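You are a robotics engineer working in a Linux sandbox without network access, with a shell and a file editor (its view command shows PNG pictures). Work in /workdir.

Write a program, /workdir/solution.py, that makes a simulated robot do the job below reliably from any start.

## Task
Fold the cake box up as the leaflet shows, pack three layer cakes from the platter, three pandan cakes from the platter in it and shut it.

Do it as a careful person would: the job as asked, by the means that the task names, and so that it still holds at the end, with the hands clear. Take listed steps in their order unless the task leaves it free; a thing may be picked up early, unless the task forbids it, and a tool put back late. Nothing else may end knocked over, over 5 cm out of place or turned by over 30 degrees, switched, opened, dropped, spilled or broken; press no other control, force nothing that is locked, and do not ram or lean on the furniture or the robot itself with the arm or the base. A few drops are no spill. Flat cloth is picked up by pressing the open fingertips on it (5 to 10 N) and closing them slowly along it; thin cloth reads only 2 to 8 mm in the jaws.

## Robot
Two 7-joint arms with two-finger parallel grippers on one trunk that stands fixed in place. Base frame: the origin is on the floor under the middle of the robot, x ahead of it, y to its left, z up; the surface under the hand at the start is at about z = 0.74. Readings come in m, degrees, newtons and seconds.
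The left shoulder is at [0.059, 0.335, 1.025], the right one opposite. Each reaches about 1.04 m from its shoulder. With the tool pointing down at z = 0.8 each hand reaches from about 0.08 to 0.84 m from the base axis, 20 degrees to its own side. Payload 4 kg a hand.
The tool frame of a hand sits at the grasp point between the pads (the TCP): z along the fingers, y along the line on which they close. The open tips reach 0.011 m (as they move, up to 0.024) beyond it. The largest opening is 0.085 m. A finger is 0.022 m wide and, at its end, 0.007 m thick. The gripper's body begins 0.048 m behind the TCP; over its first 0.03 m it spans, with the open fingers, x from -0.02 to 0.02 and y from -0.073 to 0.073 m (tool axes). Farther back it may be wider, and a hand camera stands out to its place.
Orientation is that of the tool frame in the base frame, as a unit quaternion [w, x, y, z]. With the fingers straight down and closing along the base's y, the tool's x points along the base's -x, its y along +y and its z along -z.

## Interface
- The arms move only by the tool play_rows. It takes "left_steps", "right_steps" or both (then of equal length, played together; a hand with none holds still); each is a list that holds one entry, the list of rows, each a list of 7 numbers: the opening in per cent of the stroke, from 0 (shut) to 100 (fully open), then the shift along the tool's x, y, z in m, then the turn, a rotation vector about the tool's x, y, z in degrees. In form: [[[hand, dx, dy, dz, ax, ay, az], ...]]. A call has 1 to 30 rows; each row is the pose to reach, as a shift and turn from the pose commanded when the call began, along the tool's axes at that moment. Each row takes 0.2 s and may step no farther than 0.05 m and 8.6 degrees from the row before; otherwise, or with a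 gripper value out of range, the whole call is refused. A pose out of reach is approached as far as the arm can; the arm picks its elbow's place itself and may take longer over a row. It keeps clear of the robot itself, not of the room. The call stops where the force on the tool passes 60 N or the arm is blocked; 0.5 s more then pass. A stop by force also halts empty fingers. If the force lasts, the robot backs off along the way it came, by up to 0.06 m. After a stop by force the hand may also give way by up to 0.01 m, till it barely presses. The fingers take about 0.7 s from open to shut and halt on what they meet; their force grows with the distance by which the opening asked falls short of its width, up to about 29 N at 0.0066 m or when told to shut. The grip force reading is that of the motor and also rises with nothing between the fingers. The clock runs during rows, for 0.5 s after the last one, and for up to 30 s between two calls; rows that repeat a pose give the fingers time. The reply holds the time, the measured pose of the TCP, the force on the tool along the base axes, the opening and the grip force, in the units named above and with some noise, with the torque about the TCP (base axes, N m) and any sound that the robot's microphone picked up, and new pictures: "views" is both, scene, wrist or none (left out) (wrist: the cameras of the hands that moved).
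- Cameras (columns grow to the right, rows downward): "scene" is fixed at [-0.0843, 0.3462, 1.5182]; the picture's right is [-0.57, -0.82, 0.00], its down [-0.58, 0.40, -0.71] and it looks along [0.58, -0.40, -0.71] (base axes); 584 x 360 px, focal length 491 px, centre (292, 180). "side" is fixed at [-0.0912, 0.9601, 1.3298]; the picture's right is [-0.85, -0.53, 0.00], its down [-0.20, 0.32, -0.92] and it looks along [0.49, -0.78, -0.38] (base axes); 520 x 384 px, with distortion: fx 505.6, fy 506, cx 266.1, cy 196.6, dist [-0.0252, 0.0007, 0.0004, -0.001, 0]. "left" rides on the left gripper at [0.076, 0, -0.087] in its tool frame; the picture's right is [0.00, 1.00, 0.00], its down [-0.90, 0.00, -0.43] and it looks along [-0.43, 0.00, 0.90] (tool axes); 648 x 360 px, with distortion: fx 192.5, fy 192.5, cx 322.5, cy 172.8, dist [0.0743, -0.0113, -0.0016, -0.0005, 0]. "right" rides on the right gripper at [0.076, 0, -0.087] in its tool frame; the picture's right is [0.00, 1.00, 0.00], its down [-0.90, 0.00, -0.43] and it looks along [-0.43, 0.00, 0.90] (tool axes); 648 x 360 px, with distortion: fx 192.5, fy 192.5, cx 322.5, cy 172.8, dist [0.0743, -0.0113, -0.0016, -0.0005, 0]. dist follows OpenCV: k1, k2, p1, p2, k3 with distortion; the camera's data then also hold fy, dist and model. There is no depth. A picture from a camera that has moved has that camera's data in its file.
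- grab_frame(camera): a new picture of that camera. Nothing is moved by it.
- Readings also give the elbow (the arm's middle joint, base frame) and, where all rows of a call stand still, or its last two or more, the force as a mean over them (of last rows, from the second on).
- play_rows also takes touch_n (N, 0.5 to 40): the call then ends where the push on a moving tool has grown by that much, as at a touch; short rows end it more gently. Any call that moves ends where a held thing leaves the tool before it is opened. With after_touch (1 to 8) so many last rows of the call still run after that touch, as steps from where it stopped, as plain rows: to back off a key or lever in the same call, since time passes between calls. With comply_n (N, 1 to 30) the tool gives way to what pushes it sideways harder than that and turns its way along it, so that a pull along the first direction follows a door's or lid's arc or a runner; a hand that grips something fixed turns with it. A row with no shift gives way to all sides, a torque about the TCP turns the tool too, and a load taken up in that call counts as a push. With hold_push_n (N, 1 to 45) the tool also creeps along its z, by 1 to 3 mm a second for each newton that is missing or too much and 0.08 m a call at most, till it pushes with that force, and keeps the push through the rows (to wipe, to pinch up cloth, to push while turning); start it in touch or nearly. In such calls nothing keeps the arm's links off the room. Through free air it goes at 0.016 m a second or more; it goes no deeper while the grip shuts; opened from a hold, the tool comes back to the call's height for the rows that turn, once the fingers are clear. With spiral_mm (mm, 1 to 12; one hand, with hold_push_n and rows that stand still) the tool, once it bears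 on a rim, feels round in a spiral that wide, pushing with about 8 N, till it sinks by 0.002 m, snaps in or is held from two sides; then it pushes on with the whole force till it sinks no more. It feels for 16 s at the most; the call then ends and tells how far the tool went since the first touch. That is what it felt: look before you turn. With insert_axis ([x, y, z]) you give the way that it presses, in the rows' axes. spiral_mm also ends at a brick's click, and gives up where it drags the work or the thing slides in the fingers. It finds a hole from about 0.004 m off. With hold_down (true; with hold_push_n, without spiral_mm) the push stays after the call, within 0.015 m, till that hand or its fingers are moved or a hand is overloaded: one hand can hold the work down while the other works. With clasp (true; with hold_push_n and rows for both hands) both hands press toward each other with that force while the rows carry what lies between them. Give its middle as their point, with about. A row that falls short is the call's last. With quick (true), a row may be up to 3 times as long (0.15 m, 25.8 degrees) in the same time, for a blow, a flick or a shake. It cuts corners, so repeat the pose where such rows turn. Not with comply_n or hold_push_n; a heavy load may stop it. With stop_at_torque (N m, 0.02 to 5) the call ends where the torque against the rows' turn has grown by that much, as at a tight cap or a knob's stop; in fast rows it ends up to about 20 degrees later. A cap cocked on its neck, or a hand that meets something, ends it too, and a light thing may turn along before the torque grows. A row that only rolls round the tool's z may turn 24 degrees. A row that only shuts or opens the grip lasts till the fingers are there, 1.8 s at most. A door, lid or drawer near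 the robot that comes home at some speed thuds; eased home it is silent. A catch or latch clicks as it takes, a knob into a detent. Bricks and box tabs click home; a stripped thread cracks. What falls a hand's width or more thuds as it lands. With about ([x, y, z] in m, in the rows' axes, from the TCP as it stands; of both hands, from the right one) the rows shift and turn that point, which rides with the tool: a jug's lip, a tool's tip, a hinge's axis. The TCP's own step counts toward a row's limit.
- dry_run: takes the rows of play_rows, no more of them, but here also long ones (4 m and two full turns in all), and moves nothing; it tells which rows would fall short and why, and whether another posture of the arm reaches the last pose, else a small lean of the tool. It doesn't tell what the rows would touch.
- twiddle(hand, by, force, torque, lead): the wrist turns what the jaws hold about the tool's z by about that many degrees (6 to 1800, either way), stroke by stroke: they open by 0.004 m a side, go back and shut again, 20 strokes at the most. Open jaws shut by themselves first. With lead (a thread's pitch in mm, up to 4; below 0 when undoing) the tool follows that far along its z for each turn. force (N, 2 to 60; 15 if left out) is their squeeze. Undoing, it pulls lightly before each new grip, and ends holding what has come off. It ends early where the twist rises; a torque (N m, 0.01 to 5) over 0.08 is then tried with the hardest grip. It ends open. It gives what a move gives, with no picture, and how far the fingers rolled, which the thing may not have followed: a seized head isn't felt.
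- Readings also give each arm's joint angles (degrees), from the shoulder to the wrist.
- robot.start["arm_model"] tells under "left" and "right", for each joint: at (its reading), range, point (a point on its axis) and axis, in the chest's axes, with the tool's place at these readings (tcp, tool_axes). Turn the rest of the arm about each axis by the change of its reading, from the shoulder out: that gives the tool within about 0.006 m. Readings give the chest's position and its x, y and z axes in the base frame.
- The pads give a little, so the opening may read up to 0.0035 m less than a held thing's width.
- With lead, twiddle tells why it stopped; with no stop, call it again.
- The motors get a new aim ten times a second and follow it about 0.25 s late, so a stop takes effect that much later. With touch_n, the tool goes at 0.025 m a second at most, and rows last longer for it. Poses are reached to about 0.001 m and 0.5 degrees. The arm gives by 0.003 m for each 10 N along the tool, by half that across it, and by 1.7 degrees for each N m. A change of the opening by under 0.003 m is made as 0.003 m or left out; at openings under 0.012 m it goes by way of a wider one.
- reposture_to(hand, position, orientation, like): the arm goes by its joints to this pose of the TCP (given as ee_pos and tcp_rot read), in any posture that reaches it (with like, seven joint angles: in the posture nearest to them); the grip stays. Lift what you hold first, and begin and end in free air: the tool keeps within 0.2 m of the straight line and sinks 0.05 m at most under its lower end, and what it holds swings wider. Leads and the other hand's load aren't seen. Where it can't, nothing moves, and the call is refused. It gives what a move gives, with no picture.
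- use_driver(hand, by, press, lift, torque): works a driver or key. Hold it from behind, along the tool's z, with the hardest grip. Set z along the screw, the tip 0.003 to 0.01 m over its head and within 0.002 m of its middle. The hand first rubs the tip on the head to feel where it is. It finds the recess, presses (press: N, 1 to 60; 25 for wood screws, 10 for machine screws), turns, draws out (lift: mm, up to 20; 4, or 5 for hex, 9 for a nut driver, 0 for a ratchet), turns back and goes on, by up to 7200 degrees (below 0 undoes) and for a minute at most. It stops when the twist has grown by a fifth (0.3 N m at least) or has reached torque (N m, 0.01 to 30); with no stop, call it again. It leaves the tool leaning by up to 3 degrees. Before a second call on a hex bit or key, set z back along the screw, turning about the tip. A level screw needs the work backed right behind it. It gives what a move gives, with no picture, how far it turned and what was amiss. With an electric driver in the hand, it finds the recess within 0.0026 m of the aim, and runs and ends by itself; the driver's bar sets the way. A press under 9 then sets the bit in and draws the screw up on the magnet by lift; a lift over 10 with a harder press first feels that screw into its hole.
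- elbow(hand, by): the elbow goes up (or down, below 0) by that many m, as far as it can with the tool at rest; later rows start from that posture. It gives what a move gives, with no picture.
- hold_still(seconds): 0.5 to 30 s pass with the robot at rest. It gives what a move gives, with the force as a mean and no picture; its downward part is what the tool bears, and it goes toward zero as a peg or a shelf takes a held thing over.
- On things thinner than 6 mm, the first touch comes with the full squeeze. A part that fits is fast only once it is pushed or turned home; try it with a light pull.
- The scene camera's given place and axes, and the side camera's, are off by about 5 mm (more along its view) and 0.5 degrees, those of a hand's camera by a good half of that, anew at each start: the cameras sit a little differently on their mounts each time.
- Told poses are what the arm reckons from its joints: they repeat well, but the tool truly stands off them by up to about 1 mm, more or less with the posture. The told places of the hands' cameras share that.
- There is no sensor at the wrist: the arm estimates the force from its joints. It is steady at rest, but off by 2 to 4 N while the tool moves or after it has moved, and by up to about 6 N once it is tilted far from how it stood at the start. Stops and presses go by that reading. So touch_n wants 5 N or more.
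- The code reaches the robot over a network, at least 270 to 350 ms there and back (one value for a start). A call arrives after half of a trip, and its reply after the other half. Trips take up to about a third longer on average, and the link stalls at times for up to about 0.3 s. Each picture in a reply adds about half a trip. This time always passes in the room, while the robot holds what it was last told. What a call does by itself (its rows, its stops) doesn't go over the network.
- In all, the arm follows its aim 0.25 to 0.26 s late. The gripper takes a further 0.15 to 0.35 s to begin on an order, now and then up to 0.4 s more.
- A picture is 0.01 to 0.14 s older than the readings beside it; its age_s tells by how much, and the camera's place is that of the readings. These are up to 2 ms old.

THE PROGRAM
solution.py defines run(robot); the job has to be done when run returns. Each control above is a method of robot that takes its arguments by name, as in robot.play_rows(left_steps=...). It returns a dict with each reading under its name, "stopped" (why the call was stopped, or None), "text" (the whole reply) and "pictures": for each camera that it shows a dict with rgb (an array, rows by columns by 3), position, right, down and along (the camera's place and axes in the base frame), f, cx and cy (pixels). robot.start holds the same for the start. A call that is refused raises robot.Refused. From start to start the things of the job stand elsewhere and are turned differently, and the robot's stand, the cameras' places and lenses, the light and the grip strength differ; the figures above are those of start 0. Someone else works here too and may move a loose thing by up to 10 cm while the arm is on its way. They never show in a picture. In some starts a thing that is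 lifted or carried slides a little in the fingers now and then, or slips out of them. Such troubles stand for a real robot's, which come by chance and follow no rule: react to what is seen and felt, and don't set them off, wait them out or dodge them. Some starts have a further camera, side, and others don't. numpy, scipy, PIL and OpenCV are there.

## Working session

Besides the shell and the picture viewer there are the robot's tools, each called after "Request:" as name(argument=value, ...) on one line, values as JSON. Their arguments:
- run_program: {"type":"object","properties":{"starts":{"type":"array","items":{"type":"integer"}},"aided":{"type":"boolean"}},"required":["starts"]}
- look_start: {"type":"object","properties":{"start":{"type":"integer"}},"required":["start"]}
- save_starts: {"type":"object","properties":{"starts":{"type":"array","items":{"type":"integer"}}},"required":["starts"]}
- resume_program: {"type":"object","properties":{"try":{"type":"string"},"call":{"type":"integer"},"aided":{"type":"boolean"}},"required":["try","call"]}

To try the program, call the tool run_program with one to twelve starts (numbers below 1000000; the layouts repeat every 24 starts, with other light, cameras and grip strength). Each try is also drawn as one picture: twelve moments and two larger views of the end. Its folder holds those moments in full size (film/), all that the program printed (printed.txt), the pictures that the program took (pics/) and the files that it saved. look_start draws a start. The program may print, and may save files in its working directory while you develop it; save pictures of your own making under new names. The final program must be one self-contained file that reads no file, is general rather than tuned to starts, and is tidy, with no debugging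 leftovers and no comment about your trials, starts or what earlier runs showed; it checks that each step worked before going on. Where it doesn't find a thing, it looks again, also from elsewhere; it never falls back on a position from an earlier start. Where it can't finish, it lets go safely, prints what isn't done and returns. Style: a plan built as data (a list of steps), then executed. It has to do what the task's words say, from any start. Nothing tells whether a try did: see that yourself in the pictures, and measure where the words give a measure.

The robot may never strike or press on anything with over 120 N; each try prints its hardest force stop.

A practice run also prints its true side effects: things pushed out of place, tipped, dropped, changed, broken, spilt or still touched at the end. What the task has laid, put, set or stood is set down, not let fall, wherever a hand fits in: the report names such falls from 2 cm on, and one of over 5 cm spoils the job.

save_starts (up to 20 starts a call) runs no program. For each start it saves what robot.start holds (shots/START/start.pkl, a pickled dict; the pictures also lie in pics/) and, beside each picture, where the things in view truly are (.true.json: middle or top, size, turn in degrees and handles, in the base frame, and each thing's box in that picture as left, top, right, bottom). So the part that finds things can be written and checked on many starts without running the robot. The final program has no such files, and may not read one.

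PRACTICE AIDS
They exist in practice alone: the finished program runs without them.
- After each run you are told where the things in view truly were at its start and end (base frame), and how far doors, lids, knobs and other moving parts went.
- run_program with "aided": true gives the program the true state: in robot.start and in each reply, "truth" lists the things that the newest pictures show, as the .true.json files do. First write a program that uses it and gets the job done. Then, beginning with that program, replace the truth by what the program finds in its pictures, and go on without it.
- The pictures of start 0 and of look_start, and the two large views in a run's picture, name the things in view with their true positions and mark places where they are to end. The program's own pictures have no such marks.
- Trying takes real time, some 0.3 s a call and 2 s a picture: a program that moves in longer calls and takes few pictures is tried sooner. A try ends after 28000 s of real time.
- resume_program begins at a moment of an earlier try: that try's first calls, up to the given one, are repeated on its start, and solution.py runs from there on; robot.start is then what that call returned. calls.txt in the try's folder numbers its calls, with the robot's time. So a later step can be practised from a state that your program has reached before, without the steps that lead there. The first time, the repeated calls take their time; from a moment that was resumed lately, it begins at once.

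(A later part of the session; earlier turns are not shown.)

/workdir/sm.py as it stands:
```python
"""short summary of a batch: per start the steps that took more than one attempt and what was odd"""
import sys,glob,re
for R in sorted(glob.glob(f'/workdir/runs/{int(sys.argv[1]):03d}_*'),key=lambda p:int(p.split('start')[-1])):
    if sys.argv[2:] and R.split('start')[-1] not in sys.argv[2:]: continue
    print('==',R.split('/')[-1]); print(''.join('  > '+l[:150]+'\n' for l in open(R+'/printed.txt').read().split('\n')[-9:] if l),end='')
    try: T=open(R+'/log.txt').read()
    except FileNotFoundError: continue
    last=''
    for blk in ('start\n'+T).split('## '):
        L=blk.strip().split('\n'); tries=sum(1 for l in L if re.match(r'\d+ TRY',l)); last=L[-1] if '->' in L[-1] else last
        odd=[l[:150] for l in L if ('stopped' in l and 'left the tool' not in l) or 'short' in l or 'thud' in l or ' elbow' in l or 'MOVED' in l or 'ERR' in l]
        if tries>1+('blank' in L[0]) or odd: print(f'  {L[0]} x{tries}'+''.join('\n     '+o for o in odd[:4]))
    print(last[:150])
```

Request:
run_program(starts=[21,8,2,5,12,17,18,3], aided=true)

```text
start 21: the program ran to its end; ended at 641 s after 302 calls; force stops 0; side effects: none; picture: runs/056_start21/film.png
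truly, at the start (base frame, m): cake box middle [0.519, -0.319, 0.741], turned 168.0 degrees; layer cake middle [0.54, -0.07, 0.755], turned 115.0 degrees; cake box inside top [0.519, -0.321, 0.743], turned 168.0 degrees; layer cake middle [0.604, -0.042, 0.755], turned 108.0 degrees; layer cake middle [0.669, -0.014, 0.755], turned 117.0 degrees; pandan cake middle [0.577, 0.022, 0.755], turned 163.0 degrees; pandan cake middle [0.512, -0.005, 0.755], turned -147.0 degrees; pandan cake middle [0.641, 0.05, 0.755], turned 113.0 degrees; platter middle [0.591, -0.011, 0.746], turned 113.0 degrees; cake box front wall middle [0.541, -0.22, 0.741], turned to -0.0 degrees (shut 90.0, open 0.0); cake box left side middle [0.633, -0.344, 0.741], turned to 0.0 degrees (shut 90.0, open 0.0); cake box wall top middle [0.547, -0.193, 0.741], turned to -0.0 degrees (shut 90.0, open 0.0); cake box left front ear middle [0.655, -0.244, 0.741], turned to -0.0 degrees (shut 90.0, open 0.0); cake box back wall middle [0.498, -0.418, 0.741], turned to -0.0 degrees (shut 90.0, open 0.0); cake box inner wall middle [0.553, -0.166, 0.741], turned to -0.0 degrees (shut 90.0, open 0.0); cake box right side middle [0.406, -0.294, 0.741], turned to 0.0 degrees (shut 90.0, open 0.0)
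truly, at the end (base frame, m): cake box middle [0.495, -0.219, 0.742], turned -174.0 degrees; layer cake middle [0.54, -0.07, 0.755], turned 115.0 degrees; cake box inside top [0.495, -0.221, 0.743], turned -174.0 degrees; layer cake middle [0.604, -0.042, 0.755], turned 108.0 degrees; layer cake middle [0.669, -0.014, 0.755], turned 117.0 degrees; pandan cake middle [0.577, 0.022, 0.755], turned 163.0 degrees; pandan cake middle [0.512, -0.005, 0.755], turned -147.0 degrees; pandan cake middle [0.641, 0.05, 0.755], turned 113.0 degrees; cake box wall top middle [0.487, -0.146, 0.79], turned to 91.4 degrees (shut 90.0, open 0.0); cake box front wall middle [0.486, -0.143, 0.766], turned to 89.4 degrees (shut 90.0, open 0.0); cake box right front ear middle [0.425, -0.153, 0.766], turned to 89.6 degrees (shut 90.0, open 0.0); cake box inner wall middle [0.487, -0.15, 0.766], turned to 87.7 degrees (shut 90.0, open 0.0); cake box left front ear middle [0.549, -0.139, 0.766], turned to 89.6 degrees (shut 90.0, open 0.0); cake box lid middle [0.516, -0.415, 0.741], turned to 0.0 degrees (shut 90.0, open 0.0); cake box right lid wing middle [0.424, -0.428, 0.759], turned to 72.8 degrees (shut 90.0, open 0.0); cake box left back ear middle [0.566, -0.285, 0.766], turned to 90.9 degrees (shut 90.0, open 0.0)
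truly, parts that move: cake box front wall turns from 90 (shut) to 0 (open) degrees: -0 at the start, -0 to 90.7 on the way, 89.4 at the end; cake box left side turns from 90 (shut) to 0 (open) degrees: 0 at the start, 0 to 160.2 on the way, 89.8 at the end; cake box wall top turns from 90 (shut) to 0 (open) degrees: -0 at the start, -0 to 95 on the way, 91.4 at the end; cake box left front ear turns from 90 (shut) to 0 (open) degrees: -0 at the start, -74.9 to 168.8 on the way, 89.6 at the end; cake box back wall turns from 90 (shut) to 0 (open) degrees: -0 at the start, -0.1 to 0.1 on the way, -0 at the end; cake box inner wall turns from 90 (shut) to 0 (open) degrees: -0 at the start, -0 to 154.4 on the way, 87.7 at the end; cake box right side turns from 90 (shut) to 0 (open) degrees: 0 at the start, 0 to 160.8 on the way, 89.8 at the end; cake box right front ear turns from 90 (shut) to 0 (open) degrees: -0 at the start, -77.3 to 169.2 on the way, 89.6 at the end
lay the blank ready: the left hand fell short
raise the right wing: stopped in row 7 (left hand): the arm was blocked; the commanded pose is now the measured one
raise the right wing: stopped in row 7 (left hand): the arm was blocked; the commanded pose is now the measured one
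fold the right wing: the hands would touch
fold the right wing: the hands would touch
fold the right wing: the hands would touch
Not done: fold the right wing; move the tray; raise the left wing; fold the left wing; raise the flap; fold the flap; lift the lid; pack layer cake 1; pack layer cake 2; pack layer cake 3; pack pandan cake 1; pack pandan cake 2; pack pandan cake 3; shut the lid

start 8: the program ran to its end; ended at 940 s after 467 calls; force stops 0; side effects: none; picture: runs/056_start8/film.png
truly, at the start (base frame, m): cake box middle [0.445, -0.152, 0.741], turned 172.0 degrees; layer cake middle [0.334, 0.21, 0.755], turned -76.0 degrees; cake box inside top [0.445, -0.154, 0.743], turned 172.0 degrees; layer cake middle [0.403, 0.222, 0.755], turned -85.0 degrees; layer cake middle [0.472, 0.234, 0.755], turned -78.0 degrees; pandan cake middle [0.415, 0.153, 0.755], turned -30.0 degrees; pandan cake middle [0.484, 0.165, 0.755], turned 20.0 degrees; pandan cake middle [0.346, 0.141, 0.755], turned -80.0 degrees; cake box left side middle [0.56, -0.168, 0.741], turned to 0.0 degrees (shut 90.0, open 0.0); cake box leaflet middle [0.733, -0.21, 0.873], turned -92.0 degrees; cake box left front ear middle [0.574, -0.066, 0.741], turned to -0.0 degrees (shut 90.0, open 0.0); cake box left back ear middle [0.547, -0.267, 0.741], turned to 0.0 degrees (shut 90.0, open 0.0); cake box front wall middle [0.458, -0.052, 0.741], turned to -0.0 degrees (shut 90.0, open 0.0); cake box back wall middle [0.432, -0.253, 0.741], turned to -0.0 degrees (shut 90.0, open 0.0); cake box wall top middle [0.462, -0.024, 0.741], turned to -0.0 degrees (shut 90.0, open 0.0); cake box inner wall middle [0.466, 0.003, 0.741], turned to -0.0 degrees (shut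 90.0, open 0.0)
truly, at the end (base frame, m): cake box middle [0.439, 0.022, 0.741], turned -180.0 degrees; layer cake middle [0.491, 0.018, 0.754], turned -180.0 degrees; cake box inside top [0.439, 0.02, 0.743], turned -180.0 degrees; layer cake middle [0.439, 0.018, 0.754], turned -180.0 degrees; layer cake middle [0.387, 0.018, 0.754], turned -180.0 degrees; pandan cake middle [0.47, -0.024, 0.754], turned -15.0 degrees; pandan cake middle [0.407, -0.023, 0.754], turned -60.0 degrees; pandan cake middle [0.439, 0.061, 0.754], turned 30.0 degrees; cake box wall top middle [0.439, 0.096, 0.791], turned to 87.2 degrees (shut 90.0, open 0.0); cake box front wall middle [0.439, 0.099, 0.766], turned to 89.4 degrees (shut 90.0, open 0.0); cake box inner wall middle [0.439, 0.092, 0.767], turned to 91.9 degrees (shut 90.0, open 0.0); cake box right front ear middle [0.376, 0.095, 0.766], turned to 89.6 degrees (shut 90.0, open 0.0); cake box lid flap middle [0.439, 0.087, 0.766], turned to 85.5 degrees (shut 90.0, open 0.0); platter middle [0.408, 0.19, 0.746], turned -81.0 degrees; cake box left front ear middle [0.501, 0.096, 0.766], turned to 89.6 degrees (shut 90.0, open 0.0); cake box lid middle [0.439, 0.015, 0.788], turned to 94.2 degrees (shut 90.0, open 0.0)
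truly, parts that move: cake box left side turns from 90 (shut) to 0 (open) degrees: 0 at the start, 0 to 160.3 on the way, 89.8 at the end; cake box left front ear turns from 90 (shut) to 0 (open) degrees: -0 at the start, -75.6 to 167.6 on the way, 89.6 at the end; cake box left back ear turns from 90 (shut) to 0 (open) degrees: 0 at the start, -75.5 to 168 on the way, 89.4 at the end; cake box front wall turns from 90 (shut) to 0 (open) degrees: -0 at the start, -0 to 90.6 on the way, 89.4 at the end; cake box back wall turns from 90 (shut) to 0 (open) degrees: -0 at the start, -0.1 to 90.5 on the way, 87.5 at the end; cake box wall top turns from 90 (shut) to 0 (open) degrees: -0 at the start, -0 to 95 on the way, 87.2 at the end; cake box inner wall turns from 90 (shut) to 0 (open) degrees: -0 at the start, -0.1 to 154.4 on the way, 91.9 at the end; cake box right side turns from 90 (shut) to 0 (open) degrees: 0 at the start, 0 to 160.2 on the way, 89.8 at the end

start 2: the program ran to its end; ended at 907 s after 465 calls; force stops 2, the hardest at 74 N; side effects: none; picture: runs/056_start2/film.png
truly, at the start (base frame, m): cake box middle [0.491, -0.181, 0.741], turned 171.0 degrees; layer cake middle [0.461, 0.109, 0.755], turned 89.0 degrees; cake box inside top [0.491, -0.182, 0.743], turned 171.0 degrees; layer cake middle [0.53, 0.115, 0.755], turned 98.0 degrees; layer cake middle [0.391, 0.104, 0.755], turned 96.0 degrees; pandan cake middle [0.525, 0.184, 0.755], turned 94.0 degrees; pandan cake middle [0.455, 0.179, 0.755], turned 144.0 degrees; pandan cake middle [0.385, 0.174, 0.755], turned -166.0 degrees; platter middle [0.458, 0.143, 0.746], turned 94.0 degrees; green napkin middle [0.638, 0.341, 0.755], its own corners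 [[0.609, 0.32, 0.741], [0.583, 0.35, 0.77], [0.576, 0.401, 0.743], [0.734, 0.267, 0.741]], 29% lying open; cake box front wall middle [0.508, -0.081, 0.741], turned to -0.0 degrees (shut 90.0, open 0.0); cake box right front ear middle [0.393, -0.061, 0.741], turned to -0.0 degrees (shut 90.0, open 0.0); cake box right side middle [0.377, -0.162, 0.741], turned to 0.0 degrees (shut 90.0, open 0.0); cake box wall top middle [0.512, -0.053, 0.741], turned to -0.0 degrees (shut 90.0, open 0.0); cake box inner wall middle [0.516, -0.026, 0.741], turned to -0.0 degrees (shut 90.0, open 0.0); cake box back wall middle [0.475, -0.281, 0.741], turned to -0.0 degrees (shut 90.0, open 0.0)
truly, at the end (base frame, m): cake box middle [0.442, 0.0, 0.741], turned -178.0 degrees; layer cake middle [0.441, -0.002, 0.754], turned 1.0 degrees; cake box inside top [0.442, -0.002, 0.743], turned -178.0 degrees; layer cake middle [0.494, -0.001, 0.754], turned 2.0 degrees; layer cake middle [0.387, -0.004, 0.754], turned 2.0 degrees; pandan cake middle [0.473, -0.038, 0.754], turned -141.0 degrees; pandan cake middle [0.411, -0.04, 0.754], turned 147.0 degrees; pandan cake middle [0.441, 0.039, 0.754], turned 107.0 degrees; cake box lid flap middle [0.444, -0.065, 0.926], turned to 67.5 degrees (shut 90.0, open 0.0); cake box lid middle [0.445, -0.096, 0.85], turned to 47.9 degrees (shut 90.0, open 0.0); cake box left lid wing middle [0.533, -0.074, 0.851], turned to 87.4 degrees (shut 90.0, open 0.0); cake box right lid wing middle [0.357, -0.08, 0.851], turned to 87.5 degrees (shut 90.0, open 0.0); cake box wall top middle [0.44, 0.073, 0.791], turned to 85.9 degrees (shut 90.0, open 0.0); cake box front wall middle [0.44, 0.076, 0.766], turned to 89.4 degrees (shut 90.0, open 0.0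); cake box inner wall middle [0.44, 0.069, 0.767], turned to 93.2 degrees (shut 90.0, open 0.0); cake box right front ear middle [0.377, 0.071, 0.767], turned to 89.6 degrees (shut 90.0, open 0.0)
truly, parts that move: cake box front wall turns from 90 (shut) to 0 (open) degrees: -0 at the start, -0 to 90.5 on the way, 89.4 at the end; cake box right front ear turns from 90 (shut) to 0 (open) degrees: -0 at the start, -76.6 to 168.3 on the way, 89.6 at the end; cake box right side turns from 90 (shut) to 0 (open) degrees: 0 at the start, 0 to 160.7 on the way, 89 at the end; cake box wall top turns from 90 (shut) to 0 (open) degrees: -0 at the start, -0 to 95 on the way, 85.9 at the end; cake box inner wall turns from 90 (shut) to 0 (open) degrees: -0 at the start, -0 to 154.4 on the way, 93.2 at the end; cake box back wall turns from 90 (shut) to 0 (open) degrees: -0 at the start, -0.1 to 90.5 on the way, 70.5 at the end; cake box right back ear turns from 90 (shut) to 0 (open) degrees: 0 at the start, -76.5 to 168.4 on the way, 89.4 at the end; cake box left side turns from 90 (shut) to 0 (open) degrees: 0 at the start, 0 to 156.2 on the way, 89 at the end
shut the lid: stopped in row 29 (right hand): the force on the tool passed its limit at 71 N (the readings are from after the stop); the commanded pose is now the measured one
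shut the lid: stopped in row 29 (right hand): the force on the tool passed its limit at 74 N (the readings are from after the stop); the commanded pose is now the measured one
Not done: shut the lid

start 5: the program ran to its end; ended at 966 s after 486 calls; force stops 0; side effects: none; picture: runs/056_start5/film.png
truly, at the start (base frame, m): cake box middle [0.444, -0.119, 0.741], turned -146.0 degrees; layer cake middle [0.424, 0.243, 0.755], turned -171.0 degrees; cake box inside top [0.445, -0.121, 0.743], turned -146.0 degrees; layer cake middle [0.408, 0.311, 0.755], turned -162.0 degrees; layer cake middle [0.441, 0.175, 0.755], turned -164.0 degrees; pandan cake middle [0.356, 0.226, 0.755], turned -116.0 degrees; pandan cake middle [0.373, 0.158, 0.755], turned -66.0 degrees; pandan cake middle [0.34, 0.294, 0.755], turned -166.0 degrees; cake box front wall middle [0.387, -0.036, 0.741], turned to -0.0 degrees (shut 90.0, open 0.0); cake box left side middle [0.54, -0.053, 0.741], turned to 0.0 degrees (shut 90.0, open 0.0); cake box left front ear middle [0.482, 0.031, 0.741], turned to -0.0 degrees (shut 90.0, open 0.0); cake box wall top middle [0.371, -0.013, 0.741], turned to -0.0 degrees (shut 90.0, open 0.0); cake box inner wall middle [0.356, 0.01, 0.741], turned to -0.0 degrees (shut 90.0, open 0.0); cake box back wall middle [0.502, -0.203, 0.741], turned to -0.0 degrees (shut 90.0, open 0.0); cake box left back ear middle [0.597, -0.137, 0.741], turned to 0.0 degrees (shut 90.0, open 0.0); cake box right side middle [0.349, -0.185, 0.741], turned to 0.0 degrees (shut 90.0, open 0.0)
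truly, at the end (base frame, m): cake box middle [0.434, 0.025, 0.741], turned -179.0 degrees; layer cake middle [0.486, 0.023, 0.754], turned -178.0 degrees; cake box inside top [0.434, 0.024, 0.743], turned -179.0 degrees; layer cake middle [0.435, 0.022, 0.754], turned -179.0 degrees; layer cake middle [0.383, 0.021, 0.754], turned -178.0 degrees; pandan cake middle [0.467, -0.02, 0.754], turned -44.0 degrees; pandan cake middle [0.405, -0.021, 0.754], turned -104.0 degrees; pandan cake middle [0.433, 0.064, 0.754], turned -164.0 degrees; cake box wall top middle [0.432, 0.099, 0.791], turned to 87.4 degrees (shut 90.0, open 0.0); cake box front wall middle [0.432, 0.102, 0.766], turned to 89.4 degrees (shut 90.0, open 0.0); cake box inner wall middle [0.432, 0.095, 0.767], turned to 91.7 degrees (shut 90.0, open 0.0); cake box lid flap middle [0.432, 0.09, 0.766], turned to 85.5 degrees (shut 90.0, open 0.0); cake box left front ear middle [0.495, 0.1, 0.766], turned to 89.6 degrees (shut 90.0, open 0.0); cake box lid middle [0.434, 0.018, 0.788], turned to 94.2 degrees (shut 90.0, open 0.0); cake box back wall middle [0.436, -0.052, 0.766], turned to 87.5 degrees (shut 90.0, open 0.0); cake box left back ear middle [0.5, -0.047, 0.766], turned to 89.4 degrees (shut 90.0, open 0.0)
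truly, parts that move: cake box front wall turns from 90 (shut) to 0 (open) degrees: -0 at the start, -0 to 90.8 on the way, 89.4 at the end; cake box left side turns from 90 (shut) to 0 (open) degrees: 0 at the start, 0 to 159.7 on the way, 89.8 at the end; cake box left front ear turns from 90 (shut) to 0 (open) degrees: -0 at the start, -70.6 to 168.5 on the way, 89.6 at the end; cake box wall top turns from 90 (shut) to 0 (open) degrees: -0 at the start, -0 to 95.1 on the way, 87.4 at the end; cake box inner wall turns from 90 (shut) to 0 (open) degrees: -0 at the start, -0 to 154.4 on the way, 91.7 at the end; cake box back wall turns from 90 (shut) to 0 (open) degrees: -0 at the start, -0.1 to 90.5 on the way, 87.5 at the end; cake box left back ear turns from 90 (shut) to 0 (open) degrees: 0 at the start, -70.6 to 168.7 on the way, 89.4 at the end; cake box right side turns from 90 (shut) to 0 (open) degrees: 0 at the start, 0 to 160.5 on the way, 89.8 at the end

start 12: the program crashed; ended at 6 s after 5 calls; force stops 0; side effects: none; picture: runs/056_start12/film.png
truly, at the start (base frame, m): cake box middle [0.488, -0.237, 0.741], turned 161.0 degrees; layer cake middle [0.642, -0.003, 0.755], turned -175.0 degrees; cake box inside top [0.487, -0.238, 0.743], turned 161.0 degrees; layer cake middle [0.636, 0.137, 0.755], turned -173.0 degrees; layer cake middle [0.639, 0.067, 0.755], turned 178.0 degrees; pandan cake middle [0.566, 0.133, 0.755], turned -177.0 degrees; pandan cake middle [0.569, 0.063, 0.755], turned -127.0 degrees; pandan cake middle [0.572, -0.007, 0.755], turned -77.0 degrees; cake box front wall middle [0.521, -0.141, 0.741], turned to -0.0 degrees (shut 90.0, open 0.0); cake box wall top middle [0.53, -0.114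, 0.741], turned to -0.0 degrees (shut 90.0, open 0.0); cake box left side middle [0.598, -0.274, 0.741], turned to 0.0 degrees (shut 90.0, open 0.0); cake box inner wall middle [0.538, -0.089, 0.741], turned to -0.0 degrees (shut 90.0, open 0.0); cake box right side middle [0.378, -0.199, 0.741], turned to 0.0 degrees (shut 90.0, open 0.0); cake box left front ear middle [0.631, -0.177, 0.741], turned to -0.0 degrees (shut 90.0, open 0.0); cake box right front ear middle [0.411, -0.102, 0.741], turned to -0.0 degrees (shut 90.0, open 0.0); cake box back wall middle [0.455, -0.332, 0.741], turned to -0.0 degrees (shut 90.0, open 0.0)
truly, at the end (base frame, m): cake box middle [0.488, -0.237, 0.741], turned 161.0 degrees; layer cake middle [0.642, -0.003, 0.755], turned -175.0 degrees; cake box inside top [0.487, -0.238, 0.743], turned 161.0 degrees; layer cake middle [0.636, 0.137, 0.755], turned -173.0 degrees; layer cake middle [0.639, 0.067, 0.755], turned 178.0 degrees; pandan cake middle [0.566, 0.133, 0.755], turned -177.0 degrees; pandan cake middle [0.569, 0.063, 0.755], turned -127.0 degrees; pandan cake middle [0.572, -0.007, 0.755], turned -77.0 degrees; cake box right side middle [0.378, -0.199, 0.741], turned to 0.0 degrees (shut 90.0, open 0.0); cake box front wall middle [0.521, -0.141, 0.741], turned to -0.0 degrees (shut 90.0, open 0.0); cake box right front ear middle [0.411, -0.102, 0.741], turned to -0.0 degrees (shut 90.0, open 0.0); cake box wall top middle [0.53, -0.114, 0.741], turned to -0.0 degrees (shut 90.0, open 0.0); cake box back wall middle [0.455, -0.332, 0.741], turned to -0.0 degrees (shut 90.0, open 0.0); cake box right back ear middle [0.345, -0.294, 0.741], turned to 0.0 degrees (shut 90.0, open 0.0); cake box inner wall middle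 [0.538, -0.089, 0.741], turned to -0.0 degrees (shut 90.0, open 0.0); cake box left side middle [0.598, -0.274, 0.741], turned to 0.0 degrees (shut 90.0, open 0.0)
truly, parts that move: cake box front wall turns from 90 (shut) to 0 (open) degrees: -0 at the start, -0 to -0 on the way, -0 at the end; cake box wall top turns from 90 (shut) to 0 (open) degrees: -0 at the start, -0 to -0 on the way, -0 at the end; cake box left side turns from 90 (shut) to 0 (open) degrees: 0 at the start, 0 to 0 on the way, 0 at the end; cake box inner wall turns from 90 (shut) to 0 (open) degrees: -0 at the start, -0 to -0 on the way, -0 at the end; cake box right side turns from 90 (shut) to 0 (open) degrees: 0 at the start, 0 to 0 on the way, 0 at the end; cake box left front ear turns from 90 (shut) to 0 (open) degrees: -0 at the start, -0 to -0 on the way, -0 at the end; cake box right front ear turns from 90 (shut) to 0 (open) degrees: -0 at the start, -0 to -0 on the way, -0 at the end; cake box back wall turns from 90 (shut) to 0 (open) degrees: -0 at the start, -0 to -0 on the way, -0 at the end
Traceback (most recent call last):
  File "solution.py", line 882, in run
    try: _run(SPY)
         ~~~~^^^^^
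  File "solution.py", line 824, in run
    job.eyes.survey(job)
    ~~~~~~~~~~~~~~~^^^^^
  File "solution.py", line 301, in survey
    t=s.T['platter']; F=Frame(*t['centre'][:2],t['yaw']); k=np.linspace(-1,1,40)
      ~~~^^^^^^^^^^^
KeyError: 'platter'

start 17: the program ran to its end; ended at 893 s after 468 calls; force stops 0; side effects: none; picture: runs/056_start17/film.png
truly, at the start (base frame, m): cake box middle [0.497, -0.301, 0.741], turned -173.0 degrees; layer cake middle [0.466, 0.077, 0.755], turned -115.0 degrees; cake box inside top [0.498, -0.303, 0.743], turned -173.0 degrees; layer cake middle [0.4, 0.101, 0.755], turned -106.0 degrees; layer cake middle [0.531, 0.053, 0.755], turned -108.0 degrees; pandan cake middle [0.376, 0.036, 0.755], turned -110.0 degrees; pandan cake middle [0.442, 0.011, 0.755], turned -60.0 degrees; pandan cake middle [0.507, -0.013, 0.755], turned -10.0 degrees; platter middle [0.454, 0.045, 0.746], turned -110.0 degrees; cake box front wall middle [0.485, -0.2, 0.741], turned to -0.0 degrees (shut 90.0, open 0.0); cake box right side middle [0.382, -0.316, 0.741], turned to 0.0 degrees (shut 90.0, open 0.0); cake box wall top middle [0.481, -0.173, 0.741], turned to -0.0 degrees (shut 90.0, open 0.0); cake box right front ear middle [0.369, -0.214, 0.741], turned to -0.0 degrees (shut 90.0, open 0.0); cake box inner wall middle [0.478, -0.146, 0.741], turned to 0.0 degrees (shut 90.0, open 0.0); cake box back wall middle [0.51, -0.401, 0.741], turned to -0.0 degrees (shut 90.0, open 0.0); cake box left side middle [0.613, -0.286, 0.741], turned to 0.0 degrees (shut 90.0, open 0.0)
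truly, at the end (base frame, m): cake box middle [0.431, -0.145, 0.741], turned 179.0 degrees; layer cake middle [0.484, -0.15, 0.754], turned 180.0 degrees; cake box inside top [0.431, -0.146, 0.743], turned 179.0 degrees; layer cake middle [0.432, -0.149, 0.754], turned 180.0 degrees; layer cake middle [0.381, -0.147, 0.754], turned 180.0 degrees; pandan cake middle [0.464, -0.191, 0.754], turned -32.0 degrees; pandan cake middle [0.401, -0.191, 0.754], turned 13.0 degrees; pandan cake middle [0.433, -0.106, 0.754], turned -75.0 degrees; cake box wall top middle [0.431, -0.071, 0.791], turned to 87.4 degrees (shut 90.0, open 0.0); cake box lid flap middle [0.431, -0.079, 0.775], turned to 88.6 degrees (shut 90.0, open 0.0); cake box front wall middle [0.431, -0.068, 0.766], turned to 89.4 degrees (shut 90.0, open 0.0); cake box inner wall middle [0.431, -0.075, 0.767], turned to 91.8 degrees (shut 90.0, open 0.0); cake box right front ear middle [0.369, -0.071, 0.766], turned to 89.6 degrees (shut 90.0, open 0.0); cake box lid middle [0.43, -0.152, 0.793], turned to 90.7 degrees (shut 90.0, open 0.0); cake box left front ear middle [0.494, -0.072, 0.766], turned to 89.6 degrees (shut 90.0, open 0.0); cake box back wall middle [0.43, -0.222, 0.766], turned to 87.3 degrees (shut 90.0, open 0.0)
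truly, parts that move: cake box front wall turns from 90 (shut) to 0 (open) degrees: -0 at the start, -0 to 90.7 on the way, 89.4 at the end; cake box right side turns from 90 (shut) to 0 (open) degrees: 0 at the start, 0 to 160.6 on the way, 89.8 at the end; cake box wall top turns from 90 (shut) to 0 (open) degrees: -0 at the start, -0 to 95 on the way, 87.4 at the end; cake box right front ear turns from 90 (shut) to 0 (open) degrees: -0 at the start, -76.9 to 167.8 on the way, 89.6 at the end; cake box inner wall turns from 90 (shut) to 0 (open) degrees: 0 at the start, 0 to 154.4 on the way, 91.8 at the end; cake box back wall turns from 90 (shut) to 0 (open) degrees: -0 at the start, -0.1 to 90.5 on the way, 87.3 at the end; cake box left side turns from 90 (shut) to 0 (open) degrees: 0 at the start, 0 to 160.4 on the way, 89.8 at the end; cake box left front ear turns from 90 (shut) to 0 (open) degrees: -0 at the start, -76 to 168.3 on the way, 89.6 at the end
raise the left wing: stopped in row 7 (left hand): the arm was blocked; the commanded pose is now the measured one
pack layer cake 3: stopped in row 1 (left hand): the force on the tool changed by as much as was asked; the commanded pose now lies on the row's line, as far along as the tool got

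start 18: the program ran to its end; ended at 930 s after 464 calls; force stops 0; side effects: none; picture: runs/056_start18/film.png
truly, at the start (base frame, m): cake box middle [0.358, -0.169, 0.742], turned -151.0 degrees; layer cake middle [0.438, 0.051, 0.755], turned 162.0 degrees; cake box inside top [0.358, -0.17, 0.743], turned -151.0 degrees; layer cake middle [0.486, 0.183, 0.755], turned 164.0 degrees; layer cake middle [0.462, 0.117, 0.755], turned 155.0 degrees; pandan cake middle [0.397, 0.141, 0.755], turned -150.0 degrees; pandan cake middle [0.421, 0.207, 0.755], turned 160.0 degrees; pandan cake middle [0.372, 0.075, 0.755], turned -100.0 degrees; cake box left back ear middle [0.508, -0.201, 0.741], turned to 0.0 degrees (shut 90.0, open 0.0); cake box left lid wing middle [0.547, -0.293, 0.742], turned to 0.0 degrees (shut 90.0, open 0.0); cake box back wall middle [0.407, -0.258, 0.742], turned to 0.0 degrees (shut 90.0, open 0.0); cake box left side middle [0.459, -0.113, 0.742], turned to -0.0 degrees (shut 90.0, open 0.0); cake box lid middle [0.453, -0.342, 0.742], turned to -0.0 degrees (shut 90.0, open 0.0); platter middle [0.43, 0.129, 0.746], turned 160.0 degrees; cake box leaflet middle [0.781, -0.158, 0.873], turned -104.0 degrees; cake box lid flap middle [0.497, -0.422, 0.742], turned to 0.0 degrees (shut 90.0, open 0.0)
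truly, at the end (base frame, m): cake box middle [0.438, -0.09, 0.741], turned 179.0 degrees; layer cake middle [0.489, -0.094, 0.754], turned 179.0 degrees; cake box inside top [0.438, -0.091, 0.743], turned 179.0 degrees; layer cake middle [0.436, -0.093, 0.754], turned -1.0 degrees; layer cake middle [0.384, -0.093, 0.754], turned 0.0 degrees; pandan cake middle [0.468, -0.134, 0.754], turned -76.0 degrees; pandan cake middle [0.406, -0.134, 0.754], turned -137.0 degrees; pandan cake middle [0.437, -0.051, 0.754], turned 166.0 degrees; cake box wall top middle [0.439, -0.016, 0.791], turned to 87.1 degrees (shut 90.0, open 0.0); cake box lid flap middle [0.439, -0.024, 0.771], turned to 87.3 degrees (shut 90.0, open 0.0); cake box front wall middle [0.439, -0.013, 0.766], turned to 89.4 degrees (shut 90.0, open 0.0); cake box inner wall middle [0.439, -0.02, 0.767], turned to 92.0 degrees (shut 90.0, open 0.0); cake box right front ear middle [0.377, -0.015, 0.766], turned to 89.6 degrees (shut 90.0, open 0.0); cake box lid middle [0.438, -0.097, 0.791], turned to 92.3 degrees (shut 90.0, open 0.0); cake box left front ear middle [0.501, -0.017, 0.766], turned to 89.6 degrees (shut 90.0, open 0.0); cake box back wall middle [0.437, -0.167, 0.766], turned to 87.5 degrees (shut 90.0, open 0.0)
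truly, parts that move: cake box left back ear turns from 90 (shut) to 0 (open) degrees: 0 at the start, -68.2 to 168.8 on the way, 90.1 at the end; cake box left lid wing turns from 90 (shut) to 0 (open) degrees: 0 at the start, 0 to 172 on the way, 92.9 at the end; cake box back wall turns from 90 (shut) to 0 (open) degrees: 0 at the start, -0.1 to 90.5 on the way, 87.5 at the end; cake box left side turns from 90 (shut) to 0 (open) degrees: -0 at the start, -0 to 159 on the way, 89.8 at the end; cake box lid turns from 90 (shut) to 0 (open) degrees: -0 at the start, -0.4 to 92.4 on the way, 92.3 at the end; cake box lid flap turns from 90 (shut) to 0 (open) degrees: 0 at the start, 0 to 132 on the way, 87.3 at the end; cake box left front ear turns from 90 (shut) to 0 (open) degrees: -0 at the start, -68.2 to 168.4 on the way, 89.6 at the end; cake box right back ear turns from 90 (shut) to 0 (open) degrees: 0 at the start, -72 to 168.1 on the way, 90.1 at the end

start 3: the program ran to its end; ended at 951 s after 487 calls; force stops 0; side effects: pandan cake broken; pandan cake was dropped, not set down; pandan cake was let fall 17 cm into its place; picture: runs/056_start3/film.png
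truly, at the start (base frame, m): cake box middle [0.48, -0.103, 0.741], turned -162.0 degrees; layer cake middle [0.37, 0.205, 0.755], turned -21.0 degrees; cake box inside top [0.48, -0.104, 0.743], turned -162.0 degrees; layer cake middle [0.399, 0.269, 0.755], turned -30.0 degrees; layer cake middle [0.429, 0.332, 0.755], turned -23.0 degrees; pandan cake middle [0.492, 0.303, 0.755], turned 75.0 degrees; pandan cake middle [0.463, 0.239, 0.755], turned 25.0 degrees; pandan cake middle [0.433, 0.176, 0.755], turned -25.0 degrees; green napkin middle [0.638, 0.441, 0.755], its own corners [[0.609, 0.42, 0.741], [0.583, 0.45, 0.77], [0.576, 0.501, 0.743], [0.734, 0.367, 0.741]], 29% lying open; cake box right front ear middle [0.337, -0.042, 0.741], turned to -0.0 degrees (shut 90.0, open 0.0); cake box front wall middle [0.448, -0.007, 0.741], turned to -0.0 degrees (shut 90.0, open 0.0); cake box wall top middle [0.439, 0.02, 0.741], turned to -0.0 degrees (shut 90.0, open 0.0); cake box inner wall middle [0.43, 0.046, 0.741], turned to -0.0 degrees (shut 90.0, open 0.0); cake box right side middle [0.369, -0.139, 0.741], turned to 0.0 degrees (shut 90.0, open 0.0); platter middle [0.43, 0.255, 0.746], turned -25.0 degrees; cake box left front ear middle [0.558, 0.031, 0.741], turned to -0.0 degrees (shut 90.0, open 0.0)
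truly, at the end (base frame, m): cake box middle [0.436, 0.008, 0.741], turned -180.0 degrees; layer cake middle [0.49, 0.006, 0.754], turned 180.0 degrees; cake box inside top [0.436, 0.007, 0.743], turned -180.0 degrees; layer cake middle [0.435, 0.007, 0.754], turned 180.0 degrees; layer cake middle [0.384, 0.007, 0.754], turned -180.0 degrees; pandan cake middle [0.467, -0.035, 0.754], turned -14.0 degrees; pandan cake middle [0.405, -0.035, 0.754], turned 30.0 degrees; pandan cake middle [0.416, 0.174, 0.754], turned -8.0 degrees; cake box lid flap middle [0.437, -0.223, 0.869], turned to 67.8 degrees (shut 90.0, open 0.0); cake box left lid wing middle [0.523, -0.16, 0.827], turned to 92.4 degrees (shut 90.0, open 0.0); cake box lid middle [0.437, -0.168, 0.81], turned to -0.0 degrees (shut 90.0, open 0.0); cake box right lid wing middle [0.35, -0.16, 0.827], turned to 92.1 degrees (shut 90.0, open 0.0); cake box wall top middle [0.435, 0.082, 0.791], turned to 87.5 degrees (shut 90.0, open 0.0); cake box front wall middle [0.435, 0.085, 0.766], turned to 89.4 degrees (shut 90.0, open 0.0); cake box inner wall middle [0.435, 0.078, 0.767], turned to 91.7 degrees (shut 90.0, open 0.0); cake box right front ear middle [0.373, 0.082, 0.766], turned to 89.6 degrees (shut 90.0, open 0.0)
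truly, parts that move: cake box right front ear turns from 90 (shut) to 0 (open) degrees: -0 at the start, -73.7 to 167.8 on the way, 89.6 at the end; cake box front wall turns from 90 (shut) to 0 (open) degrees: -0 at the start, -0 to 90.6 on the way, 89.4 at the end; cake box wall top turns from 90 (shut) to 0 (open) degrees: -0 at the start, -0 to 95 on the way, 87.5 at the end; cake box inner wall turns from 90 (shut) to 0 (open) degrees: -0 at the start, -0 to 154.4 on the way, 91.7 at the end; cake box right side turns from 90 (shut) to 0 (open) degrees: 0 at the start, 0 to 160 on the way, 89.8 at the end; cake box left front ear turns from 90 (shut) to 0 (open) degrees: -0 at the start, -68.4 to 168.3 on the way, 89.6 at the end; cake box right back ear turns from 90 (shut) to 0 (open) degrees: 0 at the start, -73.6 to 168.3 on the way, 90 at the end; cake box back wall turns from 90 (shut) to 0 (open) degrees: -0 at the start, -0.1 to 34.3 on the way, 34.3 at the end
pack pandan cake 3: no cake is felt between the jaws
pack pandan cake 3: no cake is felt between the jaws
pack pandan cake 3: stopped in row 2 (left hand): the force on the tool changed by as much as was asked; the commanded pose now lies on the row's line, as far along as the tool got
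pack pandan cake 3: stopped in row 2 (left hand): the force on the tool changed by as much as was asked; the commanded pose now lies on the row's line, as far along as the tool got
pack pandan cake 3: stopped in row 2 (left hand): the force on the tool changed by as much as was asked; the commanded pose now lies on the row's line, as far along as the tool got
Not done: pack pandan cake 3; shut the lid
```

```bash
cd /workdir; python3 sm.py 56
```

```text
== 056_start2
  > shut the lid: stopped in row 29 (right hand): the force on the tool passed its limit at 71 N (the readings are from after the stop); the commanded pos
  > shut the lid: stopped in row 29 (right hand): the force on the tool passed its limit at 74 N (the readings are from after the stop); the commanded pos
  > Not done: shut the lid
  lift the lid x1
     321 MOVED layer cake [0.415 0.123 0.755] tilt 0
  pack layer cake 1 x1
     341 MOVED layer cake [0.42  0.123 0.759] tilt 27
  shut the lid x3
     443 MOVED layer cake [ 0.433 -0.02   0.754] tilt 0
     443 MOVED layer cake [ 0.486 -0.021  0.754] tilt 0
     443 MOVED layer cake [ 0.38  -0.02   0.754] tilt 0
     443 MOVED pandan cake [ 0.465 -0.064  0.754] tilt 0
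   -> False 0.442 0.000 182.0 FW=89 TOP=86 IW=179 RS=89 LS=89 RFE=90 LFE=90 RBE=89 LBE=89 BW=51 LID=48 RW=88 LW=87 FL=68 elb [ 0.19 -0.28  1.42]
== 056_start3
  > pack pandan cake 3: no cake is felt between the jaws
  > pack pandan cake 3: no cake is felt between the jaws
  > pack pandan cake 3: stopped in row 2 (left hand): the force on the tool changed by as much as was asked; the commanded pose now lies on the row's line
  > pack pandan cake 3: stopped in row 2 (left hand): the force on the tool changed by as much as was asked; the commanded pose now lies on the row's line
  > pack pandan cake 3: stopped in row 2 (left hand): the force on the tool changed by as much as was asked; the commanded pose now lies on the row's line
  > Not done: pack pandan cake 3; shut the lid
  pack pandan cake 3 x5
     454 MOVED pandan cake [0.492 0.303 0.849] tilt 0
     455 MOVED pandan cake [0.411 0.159 0.976] tilt 0
     458 MOVED pandan cake [0.417 0.174 0.754] tilt 81
     458 pack_cake:604  (0 0 1 0 t0)  cake[   6.   15. -107.] t81 w53.6 g0.1 heard: thud 
   -> False 0.436 0.008 180.0 FW=89 TOP=88 IW=179 RS=90 LS=90 RFE=90 LFE=90 RBE=90 LBE=90 BW=34 RW=92 LW=92 FL=68 elb [ 0.19 -0.3   1.42]
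== 056_start5
  lay the blank ready x3
  shut the lid x2
     460 MOVED layer cake [0.384 0.011 0.754] tilt 0
     465 MOVED pandan cake [0.436 0.053 0.754] tilt 0
     466 MOVED layer cake [0.487 0.012 0.754] tilt 0
     466 MOVED layer cake [0.436 0.012 0.754] tilt 0
   -> True 0.434 0.025 181.0 FW=89 TOP=87 IW=179 RS=90 LS=90 RFE=90 LFE=90 RBE=89 LBE=89 BW=88 LID=94 RW=92 LW=92 FL=86 elb [ 0.2  -0.3   1.42]
== 056_start8
  pack pandan cake 3 x1
     418 MOVED pandan cake [0.464 0.216 0.755] tilt 0
  shut the lid x2
     442 MOVED pandan cake [0.437 0.05  0.754] tilt 0
     446 MOVED layer cake [0.49  0.008 0.754] tilt 0
     447 MOVED layer cake [0.438 0.01  0.754] tilt 0
     447 MOVED layer cake [0.385 0.009 0.754] tilt 0
   -> True 0.439 0.022 180.0 FW=89 TOP=87 IW=179 RS=90 LS=90 RFE=90 LFE=90 RBE=89 LBE=89 BW=88 LID=94 RW=92 LW=92 FL=86 elb [ 0.2  -0.3   1.42]
== 056_start12
  >          ~~~~^^^^^
  >   File "solution.py", line 824, in run
  >     job.eyes.survey(job)
  >     ~~~~~~~~~~~~~~~^^^^^
  >   File "solution.py", line 301, in survey
  >     t=s.T['platter']; F=Frame(*t['centre'][:2],t['yaw']); k=np.linspace(-1,1,40)
  >       ~~~^^^^^^^^^^^
  > KeyError: 'platter'

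== 056_start17
  > raise the left wing: stopped in row 7 (left hand): the arm was blocked; the commanded pose is now the measured one
  > pack layer cake 3: stopped in row 1 (left hand): the force on the tool changed by as much as was asked; the commanded pose now lies on the row's line,
  raise the left wing x2
     269 raise_edge:396  (0 0 2 0 t0)  stopped in row 7 (left hand): the arm was blocked; the commanded pose is now the measured one
  pack layer cake 1 x1
     353 MOVED layer cake [0.475 0.074 0.755] tilt 0
     353 MOVED layer cake [0.409 0.099 0.755] tilt 0
     353 MOVED pandan cake [0.384 0.034 0.754] tilt 0
     353 MOVED pandan cake [0.45  0.009 0.754] tilt 0
  pack layer cake 2 x1
     369 MOVED layer cake [0.421 0.093 0.755] tilt 0
     369 MOVED pandan cake [0.396 0.027 0.754] tilt 0
     369 MOVED pandan cake [0.461 0.003 0.754] tilt 0
     369 MOVED pandan cake [ 0.527 -0.022  0.754] tilt 0
  pack layer cake 3 x2
     384 pack_cake:611  (0 0 1 0 t0)  cake[  1.   1. -12.] t0 w44.5 g0.4 stopped in row 1 (left hand): the force on the tool changed by as much as was aske
  shut the lid x1
     459 MOVED layer cake [ 0.484 -0.151  0.754] tilt 0
     459 MOVED layer cake [ 0.432 -0.151  0.754] tilt 0
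     459 MOVED pandan cake [ 0.433 -0.108  0.754] tilt 0
     461 MOVED layer cake [ 0.381 -0.148  0.754] tilt 0
   -> True 0.431 -0.145 179.0 FW=89 TOP=87 IW=179 RS=90 LS=90 RFE=90 LFE=90 RBE=89 LBE=89 BW=88 LID=91 RW=91 LW=92 FL=89 elb [ 0.16 -0.34  1.43]
== 056_start18
  shut the lid x1
     454 MOVED pandan cake [ 0.437 -0.053  0.754] tilt 0
     457 MOVED layer cake [ 0.436 -0.094  0.754] tilt 0
     457 MOVED layer cake [ 0.384 -0.094  0.754] tilt 0
     460 MOVED layer cake [ 0.489 -0.095  0.754] tilt 0
   -> True 0.438 -0.090 179.0 FW=89 TOP=87 IW=179 RS=90 LS=90 RFE=90 LFE=90 RBE=90 LBE=90 BW=88 LID=92 RW=92 LW=93 FL=87 elb [ 0.17 -0.34  1.43]
== 056_start21
  > lay the blank ready: the left hand fell short
  > raise the right wing: stopped in row 7 (left hand): the arm was blocked; the commanded pose is now the measured one
  > raise the right wing: stopped in row 7 (left hand): the arm was blocked; the commanded pose is now the measured one
  > fold the right wing: the hands would touch
  > fold the right wing: the hands would touch
  > fold the right wing: the hands would touch
  > Not done: fold the right wing; move the tray; raise the left wing; fold the left wing; raise the flap; fold the flap; lift the lid; pack layer cake 1;
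  start x0
     6 survey:304  (0 0 1 0 t0)  left hand out of reach, approached as far as the arm can: row 13 (row 13: joint 4 at its end (1 is at the shoulder); short
  lay the blank ready x2
     20 park:687  (60 18 2 6 t0)  left hand out of reach, approached as far as the arm can: row 4 (row 4: joint 4 at its end (1 is at the shoulder); short 
  raise the right wing x3
     240 raise_edge:396  (0 0 2 0 t0)  stopped in row 7 (left hand): the arm was blocked; the commanded pose is now the measured one
     251 raise_edge:396  (0 1 2 0 t0)  stopped in row 7 (left hand): the arm was blocked; the commanded pose is now the measured one
  fold the right wing x3
   -> False 0.495 -0.219 186.0 FW=89 TOP=91 IW=179 RS=90 LS=90 RFE=90 LFE=90 RBE=91 LBE=91 RW=73 elb [ 0.23 -0.41  1.4 ]
```

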